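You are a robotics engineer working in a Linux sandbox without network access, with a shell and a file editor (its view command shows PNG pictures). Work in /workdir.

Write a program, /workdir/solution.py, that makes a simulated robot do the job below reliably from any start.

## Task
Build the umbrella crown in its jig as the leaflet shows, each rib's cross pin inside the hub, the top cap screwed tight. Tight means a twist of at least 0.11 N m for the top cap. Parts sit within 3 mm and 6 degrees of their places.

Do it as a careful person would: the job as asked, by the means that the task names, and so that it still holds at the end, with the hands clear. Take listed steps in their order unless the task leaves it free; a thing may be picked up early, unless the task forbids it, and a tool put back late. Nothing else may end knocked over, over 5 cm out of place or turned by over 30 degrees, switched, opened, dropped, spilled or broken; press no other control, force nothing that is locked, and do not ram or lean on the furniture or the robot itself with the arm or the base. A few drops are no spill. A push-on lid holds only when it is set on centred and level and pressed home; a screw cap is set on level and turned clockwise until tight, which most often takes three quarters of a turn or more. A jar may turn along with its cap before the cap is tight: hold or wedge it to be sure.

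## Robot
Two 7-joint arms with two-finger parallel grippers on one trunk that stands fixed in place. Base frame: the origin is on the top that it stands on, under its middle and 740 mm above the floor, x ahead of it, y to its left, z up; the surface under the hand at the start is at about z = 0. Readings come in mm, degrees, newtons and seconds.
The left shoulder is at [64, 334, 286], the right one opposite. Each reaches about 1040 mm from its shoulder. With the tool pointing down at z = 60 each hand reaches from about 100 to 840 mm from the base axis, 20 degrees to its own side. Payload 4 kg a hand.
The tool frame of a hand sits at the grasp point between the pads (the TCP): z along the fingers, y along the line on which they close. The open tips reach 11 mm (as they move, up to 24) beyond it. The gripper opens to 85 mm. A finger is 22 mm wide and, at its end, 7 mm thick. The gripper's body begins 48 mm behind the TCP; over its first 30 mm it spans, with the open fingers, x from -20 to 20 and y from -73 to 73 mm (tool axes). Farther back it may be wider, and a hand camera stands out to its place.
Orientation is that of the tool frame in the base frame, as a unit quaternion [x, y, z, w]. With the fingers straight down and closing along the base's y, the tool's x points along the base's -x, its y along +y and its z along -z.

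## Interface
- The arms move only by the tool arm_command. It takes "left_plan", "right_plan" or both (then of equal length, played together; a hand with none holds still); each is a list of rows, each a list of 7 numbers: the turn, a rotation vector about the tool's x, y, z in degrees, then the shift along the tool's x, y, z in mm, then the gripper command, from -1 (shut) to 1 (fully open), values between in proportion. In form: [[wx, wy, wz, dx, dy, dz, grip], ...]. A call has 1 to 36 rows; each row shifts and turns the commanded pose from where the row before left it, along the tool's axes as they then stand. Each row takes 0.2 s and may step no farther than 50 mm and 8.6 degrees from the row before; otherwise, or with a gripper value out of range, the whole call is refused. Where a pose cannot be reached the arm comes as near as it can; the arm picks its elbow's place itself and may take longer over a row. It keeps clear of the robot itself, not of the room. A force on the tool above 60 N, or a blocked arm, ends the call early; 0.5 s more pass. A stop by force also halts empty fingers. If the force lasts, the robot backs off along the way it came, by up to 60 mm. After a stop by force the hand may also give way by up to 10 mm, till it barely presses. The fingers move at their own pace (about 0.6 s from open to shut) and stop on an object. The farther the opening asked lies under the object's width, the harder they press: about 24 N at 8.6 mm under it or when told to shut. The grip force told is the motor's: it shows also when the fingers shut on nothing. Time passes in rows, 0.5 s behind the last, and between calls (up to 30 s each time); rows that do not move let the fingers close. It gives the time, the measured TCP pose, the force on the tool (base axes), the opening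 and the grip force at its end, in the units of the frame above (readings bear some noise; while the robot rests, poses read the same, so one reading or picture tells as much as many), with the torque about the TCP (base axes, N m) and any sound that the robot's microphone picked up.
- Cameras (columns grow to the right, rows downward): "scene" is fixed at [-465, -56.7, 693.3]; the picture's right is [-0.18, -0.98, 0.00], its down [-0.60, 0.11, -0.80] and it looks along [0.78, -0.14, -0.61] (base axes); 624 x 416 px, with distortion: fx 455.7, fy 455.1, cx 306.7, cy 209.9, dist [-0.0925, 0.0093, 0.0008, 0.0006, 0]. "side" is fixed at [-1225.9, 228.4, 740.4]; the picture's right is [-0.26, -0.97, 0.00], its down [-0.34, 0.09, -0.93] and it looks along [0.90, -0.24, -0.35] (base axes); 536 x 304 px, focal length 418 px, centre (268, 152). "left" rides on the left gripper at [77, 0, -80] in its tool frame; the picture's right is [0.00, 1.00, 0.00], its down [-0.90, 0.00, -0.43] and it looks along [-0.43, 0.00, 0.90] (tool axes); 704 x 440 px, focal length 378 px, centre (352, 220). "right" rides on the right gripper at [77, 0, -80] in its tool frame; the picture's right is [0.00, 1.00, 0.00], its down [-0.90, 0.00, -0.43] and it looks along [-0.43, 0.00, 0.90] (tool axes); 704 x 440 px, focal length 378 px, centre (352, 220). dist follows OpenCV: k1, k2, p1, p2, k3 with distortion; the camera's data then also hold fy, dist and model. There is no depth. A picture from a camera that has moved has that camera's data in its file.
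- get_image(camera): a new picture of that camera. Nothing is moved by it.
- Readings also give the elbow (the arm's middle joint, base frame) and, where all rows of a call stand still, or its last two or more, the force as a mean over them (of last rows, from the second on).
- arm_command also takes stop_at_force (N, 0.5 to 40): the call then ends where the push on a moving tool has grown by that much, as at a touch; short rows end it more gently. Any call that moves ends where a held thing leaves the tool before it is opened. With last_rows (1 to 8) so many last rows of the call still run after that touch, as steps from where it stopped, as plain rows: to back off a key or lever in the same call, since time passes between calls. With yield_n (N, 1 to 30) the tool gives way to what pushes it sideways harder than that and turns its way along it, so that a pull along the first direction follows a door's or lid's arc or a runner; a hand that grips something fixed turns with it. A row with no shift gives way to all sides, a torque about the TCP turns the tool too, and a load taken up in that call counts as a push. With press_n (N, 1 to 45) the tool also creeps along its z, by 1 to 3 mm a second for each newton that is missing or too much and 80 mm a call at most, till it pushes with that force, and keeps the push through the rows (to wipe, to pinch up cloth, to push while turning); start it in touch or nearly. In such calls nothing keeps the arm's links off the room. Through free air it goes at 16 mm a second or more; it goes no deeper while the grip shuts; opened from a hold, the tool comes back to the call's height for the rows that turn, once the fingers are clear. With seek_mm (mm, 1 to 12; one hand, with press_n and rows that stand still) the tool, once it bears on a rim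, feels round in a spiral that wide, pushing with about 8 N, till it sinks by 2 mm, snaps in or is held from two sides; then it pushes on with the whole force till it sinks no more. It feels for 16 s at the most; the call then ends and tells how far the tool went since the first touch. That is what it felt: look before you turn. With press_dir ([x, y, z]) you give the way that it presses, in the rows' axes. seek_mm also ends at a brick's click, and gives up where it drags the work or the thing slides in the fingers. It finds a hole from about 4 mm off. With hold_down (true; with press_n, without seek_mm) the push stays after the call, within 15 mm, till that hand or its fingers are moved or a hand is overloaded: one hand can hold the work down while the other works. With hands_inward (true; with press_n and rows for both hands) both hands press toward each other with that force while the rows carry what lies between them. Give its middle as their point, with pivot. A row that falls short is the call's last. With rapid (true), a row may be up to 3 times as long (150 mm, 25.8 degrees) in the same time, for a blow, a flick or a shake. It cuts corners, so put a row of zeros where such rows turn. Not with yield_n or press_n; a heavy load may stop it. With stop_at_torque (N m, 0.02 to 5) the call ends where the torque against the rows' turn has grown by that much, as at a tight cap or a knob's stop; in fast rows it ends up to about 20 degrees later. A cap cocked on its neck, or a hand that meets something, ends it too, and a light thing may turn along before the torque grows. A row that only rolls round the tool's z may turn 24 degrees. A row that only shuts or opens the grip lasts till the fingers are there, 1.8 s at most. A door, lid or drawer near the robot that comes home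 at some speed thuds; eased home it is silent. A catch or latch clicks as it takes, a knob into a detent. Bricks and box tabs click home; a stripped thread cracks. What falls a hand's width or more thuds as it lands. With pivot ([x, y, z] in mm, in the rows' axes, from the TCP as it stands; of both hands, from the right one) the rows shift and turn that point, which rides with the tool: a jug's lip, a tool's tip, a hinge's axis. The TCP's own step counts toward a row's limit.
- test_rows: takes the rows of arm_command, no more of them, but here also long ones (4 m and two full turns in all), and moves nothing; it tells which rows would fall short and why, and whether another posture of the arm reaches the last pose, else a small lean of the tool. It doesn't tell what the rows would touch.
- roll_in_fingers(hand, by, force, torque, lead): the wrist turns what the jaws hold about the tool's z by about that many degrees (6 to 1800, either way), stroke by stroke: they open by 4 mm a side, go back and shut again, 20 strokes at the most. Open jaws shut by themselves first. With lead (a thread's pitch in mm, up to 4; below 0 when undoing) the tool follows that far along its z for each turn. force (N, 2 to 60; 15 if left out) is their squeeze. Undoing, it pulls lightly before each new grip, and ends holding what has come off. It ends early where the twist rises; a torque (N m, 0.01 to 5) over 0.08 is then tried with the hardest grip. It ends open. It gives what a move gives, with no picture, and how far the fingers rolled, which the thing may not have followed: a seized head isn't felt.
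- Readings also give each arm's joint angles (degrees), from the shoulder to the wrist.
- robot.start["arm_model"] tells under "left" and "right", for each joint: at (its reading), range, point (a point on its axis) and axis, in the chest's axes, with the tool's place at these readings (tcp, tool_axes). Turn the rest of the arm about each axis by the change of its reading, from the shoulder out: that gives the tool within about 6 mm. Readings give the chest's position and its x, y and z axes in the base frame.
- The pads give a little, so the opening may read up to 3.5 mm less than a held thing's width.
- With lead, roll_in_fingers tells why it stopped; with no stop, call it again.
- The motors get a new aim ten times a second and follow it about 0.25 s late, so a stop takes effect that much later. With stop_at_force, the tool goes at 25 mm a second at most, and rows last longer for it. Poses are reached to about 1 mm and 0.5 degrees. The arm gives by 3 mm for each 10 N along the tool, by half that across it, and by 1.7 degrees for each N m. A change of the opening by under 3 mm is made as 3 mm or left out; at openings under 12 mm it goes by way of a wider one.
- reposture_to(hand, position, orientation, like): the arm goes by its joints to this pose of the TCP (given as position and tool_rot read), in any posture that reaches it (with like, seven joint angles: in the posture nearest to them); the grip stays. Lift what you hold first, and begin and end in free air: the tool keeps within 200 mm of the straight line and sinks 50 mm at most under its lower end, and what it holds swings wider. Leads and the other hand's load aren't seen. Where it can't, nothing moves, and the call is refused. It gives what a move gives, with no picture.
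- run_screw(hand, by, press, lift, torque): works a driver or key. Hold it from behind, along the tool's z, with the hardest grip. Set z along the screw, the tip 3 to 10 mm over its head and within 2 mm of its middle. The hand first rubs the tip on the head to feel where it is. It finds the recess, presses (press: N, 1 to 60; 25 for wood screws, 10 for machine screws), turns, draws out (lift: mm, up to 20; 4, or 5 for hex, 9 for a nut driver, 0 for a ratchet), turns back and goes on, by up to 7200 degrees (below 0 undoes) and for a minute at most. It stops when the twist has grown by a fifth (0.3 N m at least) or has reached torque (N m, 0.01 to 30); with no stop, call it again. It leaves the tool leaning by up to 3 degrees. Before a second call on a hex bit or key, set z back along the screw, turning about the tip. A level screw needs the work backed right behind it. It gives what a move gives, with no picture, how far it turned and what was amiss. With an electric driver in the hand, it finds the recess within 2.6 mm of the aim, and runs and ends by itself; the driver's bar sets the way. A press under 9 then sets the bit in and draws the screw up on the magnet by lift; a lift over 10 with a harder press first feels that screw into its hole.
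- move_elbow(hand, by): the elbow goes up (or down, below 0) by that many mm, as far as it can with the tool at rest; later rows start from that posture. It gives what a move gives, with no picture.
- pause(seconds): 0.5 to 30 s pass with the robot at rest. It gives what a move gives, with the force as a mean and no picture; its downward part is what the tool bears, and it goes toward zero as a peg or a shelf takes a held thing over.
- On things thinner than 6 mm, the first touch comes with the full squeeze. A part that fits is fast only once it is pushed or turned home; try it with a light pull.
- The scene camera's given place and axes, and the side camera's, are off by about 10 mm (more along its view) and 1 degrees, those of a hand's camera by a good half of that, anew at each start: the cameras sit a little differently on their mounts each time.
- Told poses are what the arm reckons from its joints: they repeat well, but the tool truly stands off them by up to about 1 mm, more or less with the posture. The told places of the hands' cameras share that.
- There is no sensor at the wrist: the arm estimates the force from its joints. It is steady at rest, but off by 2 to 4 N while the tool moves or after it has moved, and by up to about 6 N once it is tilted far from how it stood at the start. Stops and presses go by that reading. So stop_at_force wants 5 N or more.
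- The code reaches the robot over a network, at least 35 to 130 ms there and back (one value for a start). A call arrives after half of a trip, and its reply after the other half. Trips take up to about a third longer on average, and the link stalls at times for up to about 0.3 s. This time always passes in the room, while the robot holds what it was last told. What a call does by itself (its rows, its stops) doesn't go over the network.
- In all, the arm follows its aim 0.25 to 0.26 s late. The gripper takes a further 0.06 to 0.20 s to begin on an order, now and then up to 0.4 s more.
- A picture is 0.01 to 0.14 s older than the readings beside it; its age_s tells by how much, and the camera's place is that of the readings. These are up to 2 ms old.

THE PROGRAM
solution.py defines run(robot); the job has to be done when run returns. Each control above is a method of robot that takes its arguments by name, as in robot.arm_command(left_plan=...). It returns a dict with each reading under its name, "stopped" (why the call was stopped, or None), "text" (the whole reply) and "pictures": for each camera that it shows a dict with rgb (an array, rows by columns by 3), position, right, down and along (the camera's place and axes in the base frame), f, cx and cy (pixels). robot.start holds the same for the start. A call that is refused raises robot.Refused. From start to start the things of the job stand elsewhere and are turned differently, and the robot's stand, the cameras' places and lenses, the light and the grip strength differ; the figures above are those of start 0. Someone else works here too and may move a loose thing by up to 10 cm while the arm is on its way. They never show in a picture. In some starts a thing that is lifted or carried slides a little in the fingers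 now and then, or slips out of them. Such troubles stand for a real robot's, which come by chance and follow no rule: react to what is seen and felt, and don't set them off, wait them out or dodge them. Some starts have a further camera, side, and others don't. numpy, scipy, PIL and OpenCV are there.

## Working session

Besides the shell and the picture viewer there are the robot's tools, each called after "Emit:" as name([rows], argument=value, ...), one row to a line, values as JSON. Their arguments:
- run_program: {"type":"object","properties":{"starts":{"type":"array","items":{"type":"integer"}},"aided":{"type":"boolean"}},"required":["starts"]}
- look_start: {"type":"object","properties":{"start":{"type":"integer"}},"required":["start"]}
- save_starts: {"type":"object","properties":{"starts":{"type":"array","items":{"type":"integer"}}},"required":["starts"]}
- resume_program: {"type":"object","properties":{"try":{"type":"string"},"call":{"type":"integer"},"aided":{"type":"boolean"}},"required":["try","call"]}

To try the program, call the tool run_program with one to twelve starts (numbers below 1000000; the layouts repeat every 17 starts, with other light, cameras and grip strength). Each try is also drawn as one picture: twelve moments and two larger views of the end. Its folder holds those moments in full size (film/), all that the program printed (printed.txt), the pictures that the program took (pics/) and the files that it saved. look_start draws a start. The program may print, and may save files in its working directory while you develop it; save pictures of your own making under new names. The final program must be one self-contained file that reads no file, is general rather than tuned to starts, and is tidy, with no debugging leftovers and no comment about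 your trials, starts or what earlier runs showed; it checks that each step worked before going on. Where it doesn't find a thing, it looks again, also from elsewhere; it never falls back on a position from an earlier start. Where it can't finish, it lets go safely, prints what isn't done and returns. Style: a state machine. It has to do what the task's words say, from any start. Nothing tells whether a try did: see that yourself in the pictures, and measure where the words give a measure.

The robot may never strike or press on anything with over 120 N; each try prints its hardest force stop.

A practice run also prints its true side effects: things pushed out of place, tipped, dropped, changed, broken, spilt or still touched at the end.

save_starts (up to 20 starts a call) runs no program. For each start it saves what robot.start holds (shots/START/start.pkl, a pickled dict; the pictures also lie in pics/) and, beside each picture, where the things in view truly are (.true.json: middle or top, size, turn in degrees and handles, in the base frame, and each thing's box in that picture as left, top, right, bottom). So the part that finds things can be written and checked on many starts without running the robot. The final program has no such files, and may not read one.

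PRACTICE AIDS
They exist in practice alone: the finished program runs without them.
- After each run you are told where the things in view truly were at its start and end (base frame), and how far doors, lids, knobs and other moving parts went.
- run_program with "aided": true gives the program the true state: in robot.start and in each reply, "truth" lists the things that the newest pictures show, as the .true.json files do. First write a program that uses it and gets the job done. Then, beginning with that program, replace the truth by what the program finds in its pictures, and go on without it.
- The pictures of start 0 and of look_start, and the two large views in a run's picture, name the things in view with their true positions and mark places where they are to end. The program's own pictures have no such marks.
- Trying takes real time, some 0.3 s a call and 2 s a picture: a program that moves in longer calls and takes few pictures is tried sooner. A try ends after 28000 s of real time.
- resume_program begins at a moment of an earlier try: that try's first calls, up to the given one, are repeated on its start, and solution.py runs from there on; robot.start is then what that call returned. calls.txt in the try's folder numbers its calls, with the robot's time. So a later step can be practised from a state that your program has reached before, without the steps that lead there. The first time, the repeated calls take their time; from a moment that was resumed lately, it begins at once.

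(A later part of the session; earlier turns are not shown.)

```bash
cd /workdir && cat src/h_job.py
```

```text
# ---------------------------------------------------------------- the job

LEANS = (0, 12, -12, 24, -24, 36, -36, 44, -48)
FINE_LEANS = [side * lean for lean in (0.1, 4, 8, 12, 18, 24, 30, 36, 42, 48) for side in (1, -1)]
TIGHT_TWIST, LEAST_THREAD, MOST_THREAD = 0.22, 900, 2600
STATES_PER_STEP = 130


class Job(Hands):
    """The state machine: each state is a method that returns the next one, or None at the end."""

    def __init__(self, robot):
        super().__init__(robot)
        self.room = np.array([robot.start["pictures"]["scene"]["position"], OPEN_ROOM])
        self.todo, self.troubles, self.patience, self.views = list(STEPS), 0, 12, []
        self.sighting = self.plan = self.taking = self.goal = self.held = self.grip_view = None
        self.exact = self.missing = False
        self.lookouts, self.visited, self.finds, self.turned = None, [], [], 0

    @property
    def step(self):
        return self.todo[0]

    def hold(self, held):
        """Notes the part's pose in the hand; None if the hand is empty."""
        self.held = held
        self.arm.load = NO_LOAD if held is None else self.step.balls(held)
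        self.arm.load_gap = 0 if held is None else self.arm.gap

    def let_go(self, opening):
        self.hold(None)
        self.arm.set_gap(opening)

    # -------- finding

    def survey(self):
        """Finds the jig, the leaflet, the walls and the parts, from above."""
        for arm in self.arms:
            arm.move(arm.aim.at_height(400))
        if self.views:
            self.views += self.look_round(self.arm.aim.p + 90 * heading(self.troubles * 120))
        else:
            for self.arm in self.arms:
                self.views += self.look_round(self.arm.aim.p)
                self.park(self.arms[0])
        near = find_jig(self.views)
        if near is None:
            raise Trouble("the jig is not found")
        self.views += self.calibrate(near)
        for view in self.views:
            if view.hand == self.arm.hand:
                view.set_mount(self.arm.mount)
        leaflet, shoulders = find_leaflet(self.views, self.arm.jig), [arm.shoulder for arm in self.arms]
        if leaflet is None and self.troubles < 2:
            raise Trouble("the leaflet is not found")
        self.bench = Bench(self.arm.jig, leaflet, Walls(self.views, self.arm.jig, shoulders, self.room), shoulders)
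        self.bench.update(self.views)
        for arm in self.arms:
            arm.walls = self.bench.walls
        self.views, self.troubles, self.patience = [], 0, STATES_PER_STEP
        log("SEEN", leaflet and (leaflet.p, leaflet.yaw), {n: [(s.pose.p[:2].round().tolist(), round(s.score, 2)) for s in v[:6 if n == "rib" else 2]] for n, v in self.bench.seen.items()})
        return self.choose

    def choose(self):
        """Picks the part for the next step and a way to grip it."""
        if not self.todo:
            return self.finish
        log("STEP", self.step.name, self.step.sector)
        if self.missing:
            return self.search
        step, bench = self.step, self.bench
        for self.sighting in bench.likely(step.name):
            part = self.sighting.pose
            if bench.floor(part.apply(step.kind.middle)) and step.kind.span(part)[1] < 50:
                self.plan = self.plan_grip(part) or (self.troubles % 2 and self.plan_grip(part, -1))
                if self.plan:
                    return self.approach
                self.plan = plan_rake(bench, self.arms, step, part)
                if self.plan:
                    return self.rake
        for least, self.sighting in product((1.5, -8), bench.likely(step.name)):
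            self.plan = self.plan_grip(self.sighting.pose, least)
            if self.plan:
                return self.approach
        return self.search

    def miss(self, *places):
        """Notes that the part is to be looked for, beginning at these places and where it seemed to be."""
        places += tuple(s.pose.p for s in self.bench.seen[self.step.name][:3] if not s.stray)
        self.missing, self.visited, self.finds = True, [], []
        self.lookouts = self.bench.lookouts(places)

    def search(self):
        """Looks for the part from the next lookout."""
        step, bench = self.step, self.bench
        if self.lookouts is None:
            self.miss()
        if not self.lookouts:
            print(f"No {step.name} is found that a hand can grip.")
            return self.give_up
        place = self.lookouts.pop(0)
        views = self.look_at(place)
        self.visited.append(place)
        if step.name != "cap" and norm(place - bench.jig.p) < 60 and self.is_seated(views):
            bench.loose[step.name] -= 1
            return self.advance
        if step.name == "shaft" and bench.shaft_waits:
            self.missing = not any(s.score > 0.12 for s in bench.update(views, place, 250)["shaft"])
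            return self.choose
        if len(views) > 1:
            self.finds = locate(views, step.kind, bench, place)
        log("SEARCH", place, [(f.pose.p.round(1).tolist(), round(f.pose.tilt), round(f.support, 2), round(f.agreement, 2)) for f in self.finds], len(views))
        for find in self.finds:
            middle = find.pose.apply(step.kind.middle) * FLAT
            if find.support + find.agreement > 0.9 and min(norm(middle - p) for p in self.visited) > 70:
                self.lookouts.insert(0, middle)
                break
            if find.support + find.agreement > 1.0 and find.agreement > 0.56:
                bench.add_stray(step.name, find.pose)
                self.missing = False
                return self.choose
        return self.search

    def is_seated(self, views):
        """Whether the views show the part in its place in the crown."""
        step, jig = self.step, self.arm.jig
        goal = step.goals(jig)[0]
        screen = Shape(Placed(JIG, jig), *[Placed(SHAFT, STEPS[0].goals(jig)[0])][:len(self.bench.built)])
        found = fit(views, step.kind.shape, goal, [1.5, 1.5, 0, 0, 0, 2 if step.kind.period else 0],
                    screen=screen.hides)
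        log("CHECK", step.name, found.pose.p - goal.p, round(found.pose.yaw - goal.yaw, 1), round(found.support, 2), found.count)
        return found.support > step.proof and norm(found.pose.p - goal.p) < 2.5

    # -------- taking a part

    def plan_grip(self, part, least=1.5):
        """The best way for a hand to grip the part: so that it goes straight into the crown, if that can be."""
        return (least > 0 and self.grip_among(part, least, True)) or self.grip_among(part, least, False)

    def grip_among(self, part, least, direct):
        """The best way to come to the part and to take it away again, among the direct grips or all; or None."""
        step, bench = self.step, self.bench
        low, high = step.kind.span(part)
        off_axis = norm((part.apply(step.kind.middle) - bench.jig.p)[:2])
        threaded = off_axis < 8 and low > 8 and part.tilt < 20
        guided = threaded or (step.name == "shaft" and part.tilt < 20) or low > 95
        clear = max(high + 90, SAFE_HEIGHT if off_axis < 190 else 0)

        def allowed(plan):
            out, grip = plan.way[0].p - plan.way[1].p, step.upper_side(part).inverse() @ plan.way[1]
            if direct and all(plan.arm.posture([goal.at_height(z) @ grip for z in (CRUISE_HEIGHT, step.end)]) is None
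                              for goal in step.goals(bench.jig)[:3]):
                return False
            return guided or bench.clearance(along([Pose(9 * unit(out)), Pose(out)], 5), step.balls(part), part.p) > 0

        if direct and step.upper_side(part).R[2, 2] < 0.997:
            return None
        leans, options = (0,) if direct or threaded else LEANS if least > 0 else FINE_LEANS, []
        for tool, opening, cost, width in step.grips(part, leans, bench.floor(part.p), least < 0):
            if least < 0 and bench.clearance([tool], hand_balls(opening), part.p) < least:
                continue
            way = [backed(tool, (clear + 24 - tool.p[2]) / max(0.85, -tool.R[2, 2])), tool]
            options += [Plan(arm, way, opening, cost + 12 * (arm is not self.arm), width) for arm in self.arms]
        plan = best_plan(bench, options, part.p, least, allowed)
        log("PLAN", direct, plan and (plan.arm.hand, plan.way[1].p, round(wrap(plan.way[1].yaw + 180)), round(plan.way[1].tilt), plan.opening, round(plan.cost), plan.joints.round()))
        return plan

    def approach(self):
        """Goes over the part and looks where it is now; it may have been moved."""
        step, bench, old = self.step, self.bench, self.sighting
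        if self.plan.cost > HANDOVER_COST - 15:
            for arm in self.arms:
                if arm.jig is None:
                    self.use(arm)
        self.use(self.plan.arm)
        self.arm.ask_gap(self.plan.opening)
        self.travel(self.plan.way[0], self.plan.joints)
        view = self.arm.look()
        fresh = [s for s in bench.update([view], old.pose.p, 130).get(step.name, []) if s.score > 0.12]
        log("REFIND", [(s.pose.p.round(1).tolist(), round(s.pose.yaw, 1), round(s.score, 2)) for s in fresh])
        if fresh and not old.stray:
            self.sighting = min(fresh, key=lambda s: norm(s.pose.p - old.pose.p))
        elif old.pose.tilt < 1:
            self.confirm(view)
        return self.descend

    def confirm(self, view):
        """Corrects the pose of the chosen, upright part by a view; returns the change."""
        step, bench, part = self.step, self.bench, self.sighting.pose
        kind, foot = (KINDS["stand"], Pose(6 * UP)) if bench.shaft_waits else (step.kind, Pose())
        base = part @ foot.inverse()
        found = kind.settle(view, base)
        spin = wrap(found.pose.yaw - base.yaw, 30 if bench.shaft_waits else kind.period) if kind.period else 0
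        log("NEAR", found.pose.p - base.p, round(spin, 1), round(found.support, 2))
        if found.support < 0.36:
            bench.forget(step.name, part.p)
            self.miss(part.p)
            self.missing = self.sighting.stray or not bench.likely(step.name) or step.name != "rib"
            raise Trouble(f"the {step.name} is not where it was seen")
        self.sighting = self.sighting._replace(pose=Pose(found.pose.p, turn_z(spin) @ base.R) @ foot)
        return self.sighting.pose @ part.inverse()

    def descend(self):
        """Settles the grip, comes near the part and looks at it once more."""
        step, arm, part = self.step, self.arm, self.sighting.pose
        self.plan = self.plan_grip(part) or self.plan_grip(part, max(-8, -3 - self.troubles))
        if self.plan is None:
            self.bench.forget(step.name, part.p)
            self.miss(part.p)
            self.missing = not self.bench.likely(step.name)
            raise Trouble(f"there is no room to grip the {step.name}")
        if self.plan.arm is not arm:
            return self.approach
        high, tool = self.plan.way
        arm.ask_gap(self.plan.opening)
        if norm(high.p - arm.aim.p) > 25 or np.abs(self.plan.joints - arm.joints).max() > 12:
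            self.travel(high, self.plan.joints)
        self.go(high, backed(tool, max(0, step.kind.span(part)[1] + 24 - tool.p[2]) + 20), rest=2)
        self.exact = part.tilt < 1 and (step.name != "shaft" or self.bench.shaft_waits)
        if self.exact:
            change = self.confirm(arm.look())
            if norm(change.apply(tool.p) - tool.p) > 6 or abs(change.yaw) > 8:
                self.go(high)
                return self.descend
            self.plan = self.plan._replace(way=[change @ high, change @ tool])
        return self.grasp

    def grasp(self):
        """Shuts the fingers on the part and lifts it clear."""
        step, arm, bench, part = self.step, self.arm, self.bench, self.sighting.pose
        high, tool = self.plan.way
        self.go(backed(tool, max(0, step.kind.span(part)[1] + 24 - tool.p[2]) + 5), step=16)
        arm.move(tool, step=5, rest=1, stop_at_force=9)
        if norm(arm.pose.p - tool.p) < 5:
            arm.set_gap(0)
        log("GRIP", arm.gap, arm.pose.p - tool.p)
        if not -1.4 < arm.gap - self.plan.width < (2.8 if step.kind.length else 1.4):
            arm.set_gap(max(self.plan.opening, arm.gap + 10))
            arm.move(high, step=15)
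            bench.forget(step.name, part.p)
            self.miss(part.p)
            raise Trouble(f"the fingers missed the {step.name}")
        held = step.in_jaws(arm.pose.inverse() @ part, arm.gap)
        self.exact &= step.skew(held) < 5 or step.name == "shaft"
        self.grip_view = arm.look()
        if self.exact and step.name != "shaft":
            found = fit([self.grip_view], step.kind.shape, arm.pose @ held, [2, 2, 0, 0, 0, 3 if step.kind.period else 0])
            log("HELD", held.p, (arm.pose.inverse() @ found.pose).p - held.p, round(found.support, 2))
            held = arm.pose.inverse() @ found.pose
        self.hold(held)
        bench.take(step.name, part.p)
        if step.name == "cap" and norm((part.p - bench.jig.p)[:2]) < 4 and part.p[2] > 120 and part.tilt < 10:
            arm.press(6)
            return self.tighten
        self.turned = 0
        if step.name == "shaft" and part.tilt < 20:
            self.go(arm.aim.shifted(30 * UP), step=10)
        elif tool.tilt > 3:
            self.go(high, step=25)
        return self.route

    def route(self):
        """Decides where the part goes from this grip: into the crown, onto the bench or into the other hand."""
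        step, arm = self.step, self.arm
        if self.exact or (step.name == "shaft" and step.skew(self.held) < 40):
            self.plan = self.plan_seat()
            if self.plan:
                return self.carry
        if step.name != "shaft" and step.stands(self.held, round(arm.gap)):
            self.plan = self.plan_spot(Pose(), lambda part: self.grip_among(part, 4, True))
            if self.plan:
                return self.set_down
        if self.other.jig is not None:
            self.plan, self.taking = plan_handover(self.bench, step, arm, self.held, self.other, self.spots())
            if self.plan:
                return self.hand_over
        return self.lay_aside

    # -------- moving a part to a better grip

    def rake(self):
        """Draws a part that lies where no hand can grip it toward the jig's edge, under the fingers' tips."""
        arm, (high, above, touch, end, _) = self.plan.arm, self.plan.way
        log("RAKE", arm.hand, touch.p, end.p - touch.p, round(touch.tilt), self.plan.joints.round(), self.plan.cost)
        self.use(arm)
        arm.ask_gap(0)
        self.travel(high, self.plan.joints)
        self.troubles += 1
        self.bench.forget(self.step.name, self.sighting.pose.p)
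        self.miss(self.sighting.pose.apply(self.step.kind.middle) + end.p - touch.p)
        if not arm.move(above, step=5, stop_at_force=9):
            arm.move(touch.shifted(-7 * UP), step=2, stop_at_force=6)
            log("TOUCH", arm.pose.p - touch.p, arm.read("ft_force"))
            down = (arm.pose.p[2] - 3 - touch.p[2]) * UP
            arm.move(touch.shifted(down), rest=1)
            arm.move(end.shifted(down), step=4, stop_at_force=15)
            log("DRAGGED", arm.pose.p - end.p, arm.read("ft_force"))
            arm.move(arm.aim.at_height(above.p[2]), step=5)
        self.go(backed(arm.aim, 120), step=15)
        return self.search

    def spots(self):
        """Bare places on the bench, the handiest first."""
        arm, bench = self.arm, self.bench
        spots = [p for p in bench.bare()
                 if 165 < norm(p - bench.jig.p) < 450 and 270 < norm((p - arm.shoulder)[:2]) < 660]
        return sorted(spots, key=lambda p: norm((p - arm.pose.p)[:2]) + norm(p - bench.jig.p))[:60]

    def plan_spot(self, lie, handy):
        """A way to put the part, lying so, on a bare spot where it is handy; or None."""
        arm, bench, best = self.arm, self.bench, None
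        for rank, spot in enumerate(self.spots()):
            tools = [upright(spot, yaw) @ lie @ self.held.inverse() for yaw in range(0, 360, 30)]
            options = [Plan(arm, [tool.shifted(90 * UP), tool], round(arm.gap) + 16, rank / 3) for tool in tools]
            plan = best_plan(bench, options, least=6, allowed=lambda plan: bench.clearance(plan.way[1:], arm.load) > 20)
            if plan and (not best or plan.cost < best.cost) and handy(plan.way[1] @ self.held):
                best = plan
            if best and best.cost < rank / 3 + 8:
                break
        log("SPOT", best and (best.way[1].p, round(best.way[1].tilt), best.joints.round(), round(best.cost)))
        return best

    def lay_aside(self):
        """Plans to put the part down on the open bench, on the side on which it lay."""
        kind = self.step.kind
        pose = kind.at_rest(self.arm.pose @ self.held, 0)
        self.plan = self.plan_spot(pose.shifted(-pose.apply(kind.middle) * FLAT), self.plan_grip)
        if self.plan is None:
            raise Trouble(f"there is no place to put the {self.step.name} down")
        return self.set_down

    def set_down(self):
        """Puts the part on the bench, to be gripped afresh."""
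        step, arm = self.step, self.arm
        high, tool = self.plan.way
        self.travel(high, self.plan.joints)
        self.go(tool.shifted(12 * UP), step=20)
        why = arm.move(tool.shifted(-9 * UP), step=4, stop_at_force=6)
        log("DOWN", arm.pose.p - tool.p, why)
        self.insist("it has come down on something" if arm.pose.p[2] > tool.p[2] + 9 else None)
        pose = tool @ self.held
        self.let_go(self.plan.opening)
        self.bench.loose[step.name] += 1
        if step.upper_side(pose).R[2, 2] > 0.9999 and step.name != "shaft":
            self.bench.add_stray(step.name, pose)
        else:
            self.miss(pose.apply(step.kind.middle))
        self.go(high, step=15)
        return self.choose

    def hand_over(self):
        """Passes the part to the other hand, which takes it as from above."""
        step, giver, taker, giving, taking = self.step, self.arm, self.other, self.plan, self.taking
        log("HANDOVER", giving.way[0].p, giving.joints.round(), taking.way[1].p, taking.joints.round())
        self.travel(giving.way[0], giving.joints)
        try:
            self.arm = taker
            taker.ask_gap(taking.opening)
            self.travel(taking.way[0], taking.joints)
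            self.go(taking.way[1], step=5, rest=2, stop_at_force=10)
            part = giver.pose @ self.held
            log("BEFORE", taker.look().gap)
            taker.set_gap(0)
            log("TAKEN", taker.gap, taker.read("ft_force"))
            if not -1.6 < taker.gap - taking.width < (2.8 if step.kind.length else 1.6):
                raise Trouble(f"the other hand missed the {step.name}")
        except Trouble:
            taker.set_gap(taking.opening)
            if norm(taker.pose.p - taking.way[1].p) < 70:
                taker.move(taking.way[0], step=15)
            self.park(taker)
            raise
        finally:
            self.arm = giver
        self.let_go(giving.opening)
        self.arm = taker
        self.hold(step.in_jaws(taker.pose.inverse() @ part, taker.gap))
        self.exact = False
        giver.move(giving.way[1], step=12)
        self.use(taker)
        return self.route

    # -------- building

    def plan_seat(self):
        """A way from the jig's edge over the crown and down to the part's place; or None."""
        step, arm, options = self.step, self.arm, []
        out = bearing((arm.pose @ self.held).p - arm.jig.p)
        edges = [(aside, 165) for aside in (0, 40, -40, 80, -80)] + [(0, 1)]
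        for goal, (aside, radius) in product(step.goals(arm.jig), edges):
            edge = Pose(arm.jig.p + radius * heading(out + aside) + CRUISE_HEIGHT * UP, goal.R)
            way = [pose @ self.held.inverse() for pose in (edge, goal.at_height(CRUISE_HEIGHT), goal.at_height(step.end))]
            options.append(Plan(arm, way, round(arm.gap) + 11, abs(aside) / 10 + 30 / radius))
        balls = np.vstack([hand_balls(round(arm.gap)), arm.load])
        return best_plan(self.bench, options, least=-3, allowed=lambda plan: self.bench.clearance(plan.way[:1], balls) > 7)

    def carry(self):
        """Takes the part to the jig's edge and looks whether it still sits in the fingers as it did."""
        step, arm, shape = self.step, self.arm, self.step.kind.shape
        self.goal = (self.plan.way[2] @ self.held).at_height(step.seat)
        log("PLACE", self.plan.way[2].p, round(wrap(self.plan.way[2].yaw + 180)), self.plan.joints.round(), round(self.plan.cost))
        self.travel(self.plan.way[0], self.plan.joints)
        if step.name != "shaft":
            view = arm.look()
            if has_slid(self.grip_view, view, shape.bodies(self.grip_view.tool @ self.held)):
                self.hold(in_hand(view, shape, arm.pose, self.held))
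                self.exact = False
                return self.route
        return self.seat

    def over_seat(self, z):
        """The tool's pose with the part's foot at a height over its place."""
        return self.goal.at_height(z) @ self.held.inverse()

    def is_down(self):
        """Whether the hand has the part as far down as it has to go, by the arm's readings."""
        foot = (self.arm.pose @ self.held).p
        return foot[2] - self.step.end < self.step.slack and norm((foot - self.goal.p)[:2]) < 6

    def seat(self):
        """Lowers the part till it bears; feels round where it bears too early."""
        step, arm = self.step, self.arm
        self.go(self.over_seat(CRUISE_HEIGHT), rest=1)
        self.go(self.over_seat(step.entry + (4 if self.exact else 12)), step=14)
        for remedy in [*step.remedies, None]:
            why = arm.move(arm.aim.at_height(self.over_seat(step.end - step.beyond).p[2]), step=5, stop_at_force=8)
            log("SEAT", step.name, (arm.pose @ self.held).p - self.goal.p, why)
            self.insist(why if why and "left the tool" in why else None)
            if remedy and not self.is_down():
                self.feel(*remedy)
            if self.is_down():
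                return self.tighten if step.name == "cap" else self.release
            if norm(((arm.pose @ self.held).p - self.goal.p)[:2]) > 6:
                break
        self.go(arm.aim.at_height(self.over_seat(CRUISE_HEIGHT).p[2]), step=12)
        self.exact = False
        raise Trouble(f"the {step.name} does not go into its place")

    def feel(self, remedy, amount):
        """Brings a part that bears too early over the middle of its place, or presses it in a spiral or a turn."""
        step, arm = self.step, self.arm
        foot = (arm.pose @ self.held).p
        if remedy == "centre":
            arm.move(arm.aim.shifted((self.goal.p - foot) * FLAT + amount * UP), rest=1)
        elif remedy == "sight" and foot[2] > step.entry - 7:
            self.hold(arm.pose.inverse() @ (arm.pose @ self.held).at_height(step.entry))
            self.go(self.over_seat(step.entry + amount), step=14, rest=2)
            self.hold(swung(arm.look(), arm.pose, self.held))
            self.go(self.over_seat(step.entry + amount), self.over_seat(step.entry + 10), step=14)
        elif remedy == "seek":
            arm.press(9, seek_mm=amount)
        elif remedy == "spin":
            part = arm.aim @ self.held
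            arm.press(6, arm.aim.spun(part.p, wrap(self.goal.yaw + amount - part.yaw, 120) * UP))
        log("FEEL", remedy, amount, (arm.pose @ self.held).p - self.goal.p, arm.reply["stopped"])
        self.insist(None)

    def tighten(self):
        """Screws the cap down, stroke by stroke, till the twist rises twice in a row."""
        arm, stroke, rises = self.arm, 100, 0
        centre = arm.aim.p
        self.hold(None)
        self.bench.loose["cap"] = 1
        self.miss(centre)
        while rises < 2:
            rolled, tight = arm.screw(stroke, TIGHT_TWIST)
            self.turned, stroke, rises = self.turned + rolled, 200, (rises + 1) * tight
            log("ROLL", rolled, tight, self.turned, arm.pose.p, arm.gap)
            if arm.gap < 27 or self.turned > MOST_THREAD or not (tight or rolled):
                arm.set_gap(42)
                self.turned = 0
                raise Trouble("the cap does not run down its thread")
            self.wind_back(vec(*centre[:2], self.step.seat + 22))
        if self.turned < LEAST_THREAD:
            return self.back_off
        self.bench.loose["cap"] = 0
        self.go(arm.aim.at_height(TIP_HEIGHT + 55), step=25)
        return self.advance

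    def wind_back(self, place):
        """Turns the open hand back round the cap, for a full stroke with the elbow in its place."""
        arm = self.arm
        arm.set_gap(42)
        tools = [Pose(place, tool_down(yaw)) for yaw in range(0, 360, 20)]
        options = [(tool, joints) for tool in tools for joints in [arm.posture([tool])] if joints is not None]
        tool, joints = min(options, key=lambda option: abs(option[1][6] + 100) + 3 * abs(option[1][2]))
        self.insist(arm.swing_to(tool, joints))
        self.go(tool, rest=1)

    def back_off(self):
        """Undoes a cap that jammed before it was down, to start it afresh."""
        arm, start = self.arm, self.arm.aim.shifted(2 * UP)
        for _ in range(int(self.turned / 160) + 2):
            self.go(start.spun(start.p, -160 * UP))
            arm.set_gap(0)
            self.go(start)
            arm.set_gap(42)
        self.turned = 0
        raise Trouble("the cap jammed on its thread")

    def release(self):
        """Lets go of the part, and looks whether it sits in its place."""
        step, arm = self.step, self.arm
        self.let_go(arm.gap + 11)
        self.bench.loose[step.name] += 1
        self.miss(self.bench.jig.p)
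        self.go(arm.aim.at_height(TIP_HEIGHT + 45), step=25, rest=2)
        if not self.is_seated([arm.look()]):
            raise Trouble(f"the {step.name} is not seen in its place")
        self.bench.loose[step.name] -= 1
        return self.advance

    def advance(self):
        """Goes on to the next step."""
        step = self.todo.pop(0)
        self.bench.built.append((step.goals(self.bench.jig)[0], step.kind.bulk))
        self.troubles, self.patience, self.missing, self.lookouts = 0, STATES_PER_STEP, False, None
        for arm in self.arms:
            arm.failures = []
        return self.choose

    # -------- when something goes wrong, and at the end

    def recover(self):
        """Finds out what the hand still holds, and goes on from there."""
        arm = self.arm
        self.troubles += 1
        if self.bench is None:
            return self.survey
        if self.plan:
            self.plan.arm.failures.append(self.plan.way[-1])
        arm.move(rest=2)
        if arm.has_lost_load():
            self.bench.loose[self.step.name] += 1
            self.miss((arm.pose @ self.held).apply(self.step.kind.middle))
            self.let_go(arm.load_gap + 12)
        if self.held is not None:
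            return self.route if self.troubles % 4 else self.lay_aside
        if arm.aim.p[2] < SAFE_HEIGHT and arm.aim.tilt > 3:
            arm.move(backed(arm.aim, 110 if self.bench.floor(arm.aim.p) else 50), step=15)
        return self.choose

    def give_up(self):
        """Puts down what the hand holds, takes the hand up and says what is left to do."""
        print("Not done:", ", ".join(step.name for step in self.todo))
        with suppress(Trouble):
            if self.held is not None:
                self.lay_aside()
                self.set_down()
        arm = self.arm
        if self.held is not None:
            arm.move(arm.aim.at_height(25), step=5, stop_at_force=6)
            self.let_go(arm.gap + 12)
        arm.move(arm.raised(arm.aim, max(260, arm.aim.p[2])))

    def finish(self):
        """Takes the hand clear of the crown."""
        self.arm.move(self.arm.raised(self.arm.aim, 260), rest=2)
        log("END", self.arm.look().gap)
        print("The crown is built.")


def run(robot):
    job = Job(robot)
    state = job.survey
    while state:
        log("STATE", state, job)
        job.patience -= 1
        try:
            state = state() if job.patience else job.give_up()
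        except (Trouble, robot.Refused, ValueError) as trouble:
            log("TROUBLE", trouble)
            state = job.recover if job.patience > 0 else None
```

```bash
cd /workdir && cat src/a_head.py src/e_arm.py src/g_move.py
```

```text
"""Builds the umbrella crown in its jig with either hand, guided by the hand cameras.

Order of the leaflet: shaft, runner, spring, hub, six ribs, lock plate, washer, top cap.
Lengths are in mm, angles in degrees, poses in the base frame unless said otherwise.
"""
from collections import namedtuple
from contextlib import suppress
from copy import copy
from functools import cached_property, lru_cache
from itertools import product

import cv2
import numpy as np
from scipy.ndimage import gaussian_filter1d, map_coordinates, maximum_filter, median_filter, uniform_filter
from scipy.spatial import ConvexHull
from scipy.spatial.transform import Rotation

# ---------------------------------------------------------------- geometry

UP = np.array([0.0, 0.0, 1.0])
FLAT = np.array([1.0, 1.0, 0.0])


def vec(*values):
    return np.array(values, float)


def norm(v):
    return np.linalg.norm(v, axis=-1)


def unit(v):
    return v / (norm(v)[..., None] + 1e-12)


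def turn(vector):
    """Matrix of a rotation vector."""
    return cv2.Rodrigues(np.radians(np.asarray(vector, float)))[0]


def turn_z(angle):
    return turn([0, 0, angle])


def turn_of(matrix):
    """Rotation vector of a matrix."""
    return np.degrees(Rotation.from_matrix(matrix).as_rotvec())


def bearing(v):
    return float(np.degrees(np.arctan2(v[1], v[0])))


def angle_between(a, b):
    return float(np.degrees(np.arccos(np.clip(unit(a) @ unit(b), -1, 1))))


def angle_about(axis, a, b):
    """The turn about a unit axis that brings a nearest to b."""
    return float(np.degrees(np.arctan2(axis @ np.cross(a, b), a @ b - (a @ axis) * (b @ axis))))


def wrap(angle, period=360):
    return (angle + period / 2) % period - period / 2


def heading(angle):
    return vec(np.cos(np.radians(angle)), np.sin(np.radians(angle)), 0)


class Pose:
    """A rigid placement: position p and axes R."""

    def __init__(self, p=(0, 0, 0), R=None):
        self.p = np.array(p, float)
        self.R = np.eye(3) if R is None else np.array(R, float)

    def __matmul__(self, other):
        return Pose(self.apply(other.p), self.R @ other.R)

    def apply(self, points):
        return np.asarray(points, float) @ self.R.T + self.p

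    def local(self, points):
        return (np.asarray(points, float) - self.p) @ self.R

    def inverse(self):
        return Pose(-self.R.T @ self.p, self.R.T)

    def shifted(self, shift):
        return Pose(self.p + shift, self.R)

    def at_height(self, z):
        return Pose([self.p[0], self.p[1], z], self.R)

    @property
    def yaw(self):
        return bearing(self.R[:, 0])

    @property
    def tilt(self):
        """How far the z axis is from plumb, whether it points up or down."""
        return 90 - abs(90 - angle_between(self.R[:, 2], UP))

    def spun(self, point, vector):
        """Turned about a point by a rotation vector."""
        return Pose(point, turn(vector)) @ self.shifted(-np.asarray(point))


def upright(p, yaw=0.0):
    return Pose(p, turn_z(yaw))


def tool_down(yaw, lean=0.0):
    """Axes of a tool that points down, its camera looking toward yaw, leaning that way."""
    return turn_z(yaw) @ turn([0, -lean, 0]) @ np.diag([-1.0, 1.0, -1.0])


# ---------------------------------------------------------------- one arm


class Trouble(Exception):
    """A step did not go as it should."""


class NoWay(Trouble):
    """The arm cannot go the way that was asked for."""


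NO_LOAD = np.zeros((0, 4))


def floats(values):
    return [float(v) for v in values]


class Arm:
    """Commands, readings and kinematics of one arm."""

    UPPER_ARM, FOREARM, WRIST = 421.0, 314.0, 309.0

    def __init__(self, robot, hand):
        self.robot, self.hand, self.reply = robot, hand, robot.start
        model = robot.start["arm_model"][hand]
        chest = Pose(robot.start["chest position"], np.array(robot.start["chest axes"]).T)
        self.zero, self.limits = np.array(model["at"]), np.array(model["range"])
        self.pivots = chest.apply(model["point"])
        self.axes = unit(np.array(model["axis"]) @ chest.R.T)
        self.flange = chest @ Pose(model["tcp"], np.array(model["tool_axes"]).T)
        self.shoulder = vec(*self.pivots[0, :2], self.pivots[1, 2])
        self.aim, self.grip = self.pose, 1.0
        self.home = self.pose.p
        self.mount, self.jig, self.walls, self.parked = np.zeros(6), None, None, False
        self.load, self.load_gap, self.failures = NO_LOAD, 0, []

    def read(self, name):
        return np.array(self.reply[f"{self.hand}_{name}"], float)

    @property
    def pose(self):
        return Pose(self.read("position"), Rotation.from_quat(self.read("tool_rot")).as_matrix())

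    @property
    def joints(self):
        return self.read("joint angles")

    @property
    def gap(self):
        return float(self.read("finger_gap"))

    def has_lost_load(self):
        return self.gap < 0.55 * self.load_gap - 0.1

    def forward(self, joints):
        """The tool's pose and the joints' places and axes at these joint angles."""
        link, places, axes = Pose(), [], []
        for pivot, axis, angle in zip(self.pivots, self.axes, joints - self.zero):
            places.append(link.apply(pivot))
            axes.append(link.R @ axis)
            R = turn(axis * angle)
            link = link @ Pose(pivot - R @ pivot, R)
        return link @ self.flange, np.array(places), np.array(axes)

    def base_angle(self, point):
        return np.sign(self.axes[0, 2]) * bearing(point - self.shoulder)

    def spans(self, pose, margin=10):
        """Whether the wrist's distance from the shoulder allows this pose."""
        return 243 + margin < norm(pose.p - self.WRIST * pose.R[:, 2] - self.shoulder) < 733 - margin

    def raised(self, pose, z):
        """The pose at another height, drawn in or out as far as the wrist's reach demands."""
        pose = pose.at_height(z)
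        wrist = pose.p - self.WRIST * pose.R[:, 2] - self.shoulder
        near, far = np.sqrt(np.maximum(vec(256, 720) ** 2 - wrist[2] ** 2, 0))
        out = wrist * FLAT
        return pose.shifted(unit(out) * np.clip(norm(out), near, far) - out)

    def guess(self, pose, swing):
        """Rough joint angles for a pose, with the third joint at swing."""
        wrist = pose.p - self.WRIST * pose.R[:, 2]
        far, upper, fore = norm(wrist - self.shoulder), self.UPPER_ARM, self.FOREARM
        bend = np.arccos(np.clip((far ** 2 - upper ** 2 - fore ** 2) / (2 * upper * fore), -1, 1))
        lift = np.degrees(np.arctan2(fore * np.sin(bend), upper + fore * np.cos(bend)))
        q = vec(self.base_angle(wrist) + 0.7 * swing, angle_between(wrist - self.shoulder, UP) - lift,
                swing, np.degrees(bend), 0, 0, 0)
        axes = self.forward(q)[2]
        q[4] = wrap(angle_about(axes[4], axes[5], np.cross(axes[4], pose.R[:, 2])), 180)
        for joint, axis in ((5, 2), (6, 0)):
            tool, _, axes = self.forward(q)
            q[joint] = angle_about(axes[joint], tool.R[:, axis], pose.R[:, axis])
        return q

    def inverse(self, pose, seed):
        """Joint angles for a pose near the seed, with the same third joint; or None."""
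        q = seed.copy()
        for _ in range(25):
            tool, places, axes = self.forward(q)
            error = np.r_[pose.p - tool.p, 300 * np.radians(turn_of(pose.R @ tool.R.T))]
            if np.abs(error).max() < 0.2:
                return wrap(q)
            slope = np.vstack([np.cross(axes, tool.p - places).T, 300 * axes.T])
            slope[:, 2] = 0
            step = np.degrees(slope.T @ np.linalg.solve(slope @ slope.T + 25 * np.eye(6), error))
            q += step * min(1, 25 / np.abs(step).max())
        return None

    def elbow_room(self, joints):
        """How much nearer the elbow might be to the walls, and the arm to the robot's mast."""
        if self.walls is None:
            return np.inf
        places = self.forward(joints)[1]
        shoulder, elbow = self.walls.distance(np.array([self.shoulder, places[3]]))
        links = np.vstack([np.linspace(self.shoulder, places[3], 8), np.linspace(places[3], places[5], 8)])
        return min(elbow - min(110, shoulder - 15), MAST.distance(links).min() - 55)

    def within_limits(self, joints):
        """Whether joint angles keep off the joints' ends, and the arm off the walls and the mast."""
        margin = vec(5, 3, 5, 1, 5, 2, 12)
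        return (joints is not None and (joints > self.limits[:, 0] + margin).all()
                and (joints < self.limits[:, 1] - margin).all() and self.elbow_room(joints) > 0)

    def posture(self, poses):
        """Joint angles for the first pose from which all the poses are in reach, or None."""
        if not all(self.spans(pose) for pose in poses):
            return None
        for swing in (0, 15, -15, 30, -30, 42, -42):
            joints = [self.inverse(poses[0], self.guess(poses[0], swing))]
            for pose in poses[1:]:
                if self.within_limits(joints[-1]):
                    joints.append(self.inverse(pose, joints[-1]))
            if self.within_limits(joints[-1]):
                return joints[0]
        return None

    def note(self, reply, aim):
        """Keeps a reply and the commanded pose; returns why the call stopped early, or None."""
        self.reply, why = reply, reply["stopped"]
        if why and "row's line" in why:
            way = unit(aim.p - self.aim.p)
            aim = aim.shifted(way * ((self.pose.p - aim.p) @ way))
        elif why:
            aim = self.pose
        self.aim = aim
        return why

    def shortfall(self):
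        """Notices where the robot has silently kept the hand from its aim."""
        if norm(self.pose.p - self.aim.p) < 5.5 and norm(turn_of(self.pose.R.T @ self.aim.R)) < 4:
            return None
        self.aim = self.pose
        return "it fell short of its aim"

    def rows(self, poses, step):
        """Rows that lead in straight lines through the poses."""
        rows, last = [], self.aim
        for pose in poses:
            spin, shift = turn_of(last.R.T @ pose.R), pose.p - last.p
            n = int(max(1, np.ceil(norm(shift) / step), np.ceil(norm(spin) / 8)))
            rows += [floats([*spin / n, *(last.R @ turn(spin * i / n)).T @ shift / n, self.grip])
                     for i in range(n)]
            last = pose
        return rows

    def move(self, *poses, step=35, rest=0, **options):
        """Goes straight through the poses; returns why it stopped early, or None."""
        rows = self.rows(poses, step) + [[0, 0, 0, 0, 0, 0, self.grip]] * rest
        for i in range(0, len(rows), 36):
            reply = self.robot.arm_command(**{f"{self.hand}_plan": rows[i:i + 36]}, **options)
            if reply["stopped"]:
                break
        why = self.note(reply, poses[-1] if poses else self.aim)
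        return why if why or "press_n" in options else self.shortfall()

    def press(self, force, *poses, **options):
        """Presses straight down while it goes through the poses."""
        why = self.move(*poses, rest=2, press_n=force, press_dir=floats(-UP @ self.aim.R), **options)
        self.aim = self.pose if why else self.pose.shifted(-0.35 * force * UP)
        return why

    def screw(self, angle, torque):
        """Turns what lies between the fingers; returns how far, and whether the twist rose to the torque."""
        reply = self.robot.roll_in_fingers(hand=self.hand, by=angle, force=15, torque=torque, lead=1.0)
        why = self.note(reply, self.aim)
        self.aim = self.pose
        self.ask_gap(self.gap)
        if why and "twist" not in why:
            raise Trouble(f"turning stopped: {why}")
        return reply.get("fingers rolled", 0.0), bool(why)

    def ask_gap(self, gap):
        """Sets the opening that the next rows ask for."""
        self.grip = float(np.clip(gap / 42.5 - 1, -1, 1))

    def set_gap(self, gap):
        self.ask_gap(gap)
        return self.move(rest=2)

    def swing_to(self, pose, joints):
        """Goes by the joints to a pose; returns why it did not arrive, or None."""
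        try:
            reply = self.robot.reposture_to(
                hand=self.hand, position=floats(pose.p), like=floats(joints),
                orientation=floats(Rotation.from_matrix(pose.R).as_quat()))
        except self.robot.Refused as refusal:
            raise NoWay(str(refusal)) from refusal
        self.parked = False
        return self.note(reply, pose) or self.shortfall()

    def look(self):
        picture = self.robot.get_image(camera=self.hand)["pictures"][self.hand]
        return View(picture, self.hand, self.pose.p, self.gap, self.mount)


# ---------------------------------------------------------------- both arms over the bench


class Hands:
    """Moves one arm at a time over the bench and keeps the other out of its way."""

    def __init__(self, robot):
        self.arms = [Arm(robot, "right"), Arm(robot, "left")]
        self.arm, self.bench = self.arms[0], None

    @property
    def other(self):
        return self.arms[self.arm is self.arms[0]]

    def go(self, *poses, **options):
        self.insist(self.arm.move(*poses, **options))

    def insist(self, why):
        if why:
            raise Trouble(f"the {self.arm.hand} arm stopped: {why}")
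        if self.arm.has_lost_load():
            raise Trouble(f"the {self.arm.hand} hand has lost its part")

    def travel(self, goal, joints=None):
        """Takes the hand up, over the things on the bench, and down to the goal."""
        arm, bench = self.arm, self.bench
        joints = arm.posture([goal]) if joints is None else joints
        if joints is None:
            raise NoWay("a place is out of reach")
        balls = np.vstack([hand_balls(round(arm.gap)), arm.load])
        for detour in detours(arm, bench):
            way = free_way(bench, arm, goal, joints, balls, detour)
            log("WAY", way and [q.round() for q in way[1]]) if not way or len(way[1]) > 1 else None
            if way:
                up, stops, down = way
                if up:
                    self.go(*up, step=45)
                with suppress(NoWay):
                    for stop in stops:
                        self.insist(arm.swing_to(down[0] if stop is stops[-1] else arm.forward(stop)[0], stop))
                    return self.go(*down[1:], rest=2)
        raise NoWay("there is no free way for the hand")

    def park(self, arm):
        """Folds an arm up over its own base."""
        if not arm.parked:
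            self.arm = arm
            joints = vec(arm.base_angle(arm.home), -2, 0, 22, 0, 113, np.clip(arm.joints[6], -90, 90))
            self.travel(arm.forward(joints)[0], joints)
            arm.parked = True

    def use(self, arm):
        """Gives the bench to one arm."""
        self.park(self.arms[arm is self.arms[0]])
        self.arm = arm
        if arm.jig is None:
            self.calibrate(self.bench.jig)

    def look_round(self, place):
        """Four views from a place high over the bench."""
        arm, views = self.arm, []
        inward = bearing(arm.shoulder - place)
        for angle in vec(135, 45, -45, -135) * np.copysign(1, arm.joints[6]):
            self.travel(Pose(place, tool_down(inward + angle)))
            views.append(arm.look())
        return views

    def look_at(self, place):
        """Up to four views of a place on the bench, from as near as there is room."""
        def reach(arm):
            return norm((place - arm.shoulder)[:2]) - 330 * (arm is self.arm) * (norm((place - arm.shoulder)[:2]) < 680)

        self.use(min(self.arms, key=reach))
        arm, views = self.arm, []
        arm.ask_gap(85)
        for yaw in bearing(arm.shoulder - place) + vec(135, 45, -45, -135) * np.copysign(1, arm.joints[6]):
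            options = []
            for z, aside, way in product((210, 260, 310, 360), (0, 50, 100, 150), range(0, 360, 45)):
                tool = arm.raised(Pose(place + 30 * heading(yaw) + aside * heading(way), tool_down(yaw)), z)
                right, down, ahead = (tool @ CAMERA).local(place)
                if (abs(right / ahead) < 0.6 and -0.45 < down / ahead < 0.2 and (aside or not way)
                        and not self.bench.screen(place[None] + 40 * UP, tool.apply(CAMERA.p))[0]):
                    options.append(Plan(arm, [tool], 85, z / 4 + aside / 3))
            plan = best_plan(self.bench, options, least=15)
            if plan:
                with suppress(NoWay):
                    self.travel(plan.way[0], plan.joints)
                    views.append(arm.look())
        return views

    def calibrate(self, near):
        """Learns how the camera sits and where this arm finds the jig; returns the views."""
        arm, views = self.arm, []
        inward, place = bearing(arm.shoulder - near.p), near.p + 185 * UP
        side = np.copysign(1, arm.joints[6])
        arm.ask_gap(85)
        self.travel(Pose(place + (0 if self.bench else 200) * UP, tool_down(inward + 90 * side)))
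        self.go(Pose(place, arm.aim.R), rest=2)
        views.append(arm.look())
        self.travel(Pose(place, tool_down(inward - 90 * side)))
        views.append(arm.look())
        for shift in (-45, 45):
            self.go(Pose(place + arm.aim.R @ vec(20, shift, 0), arm.aim.R), rest=2)
            views.append(arm.look())
        mount, jig = calibrate(views, near)
        log("CAL", arm.hand, mount, jig.pose.p, jig.pose.yaw, jig.support)
        if jig.support < 0.55:
            raise Trouble("the jig is not seen clearly")
        turns = round((near.yaw - jig.pose.yaw) / 60) if self.bench else 0
        arm.mount, arm.jig = mount, jig.pose @ upright([0, 0, 0], 60 * turns)
        return views
```

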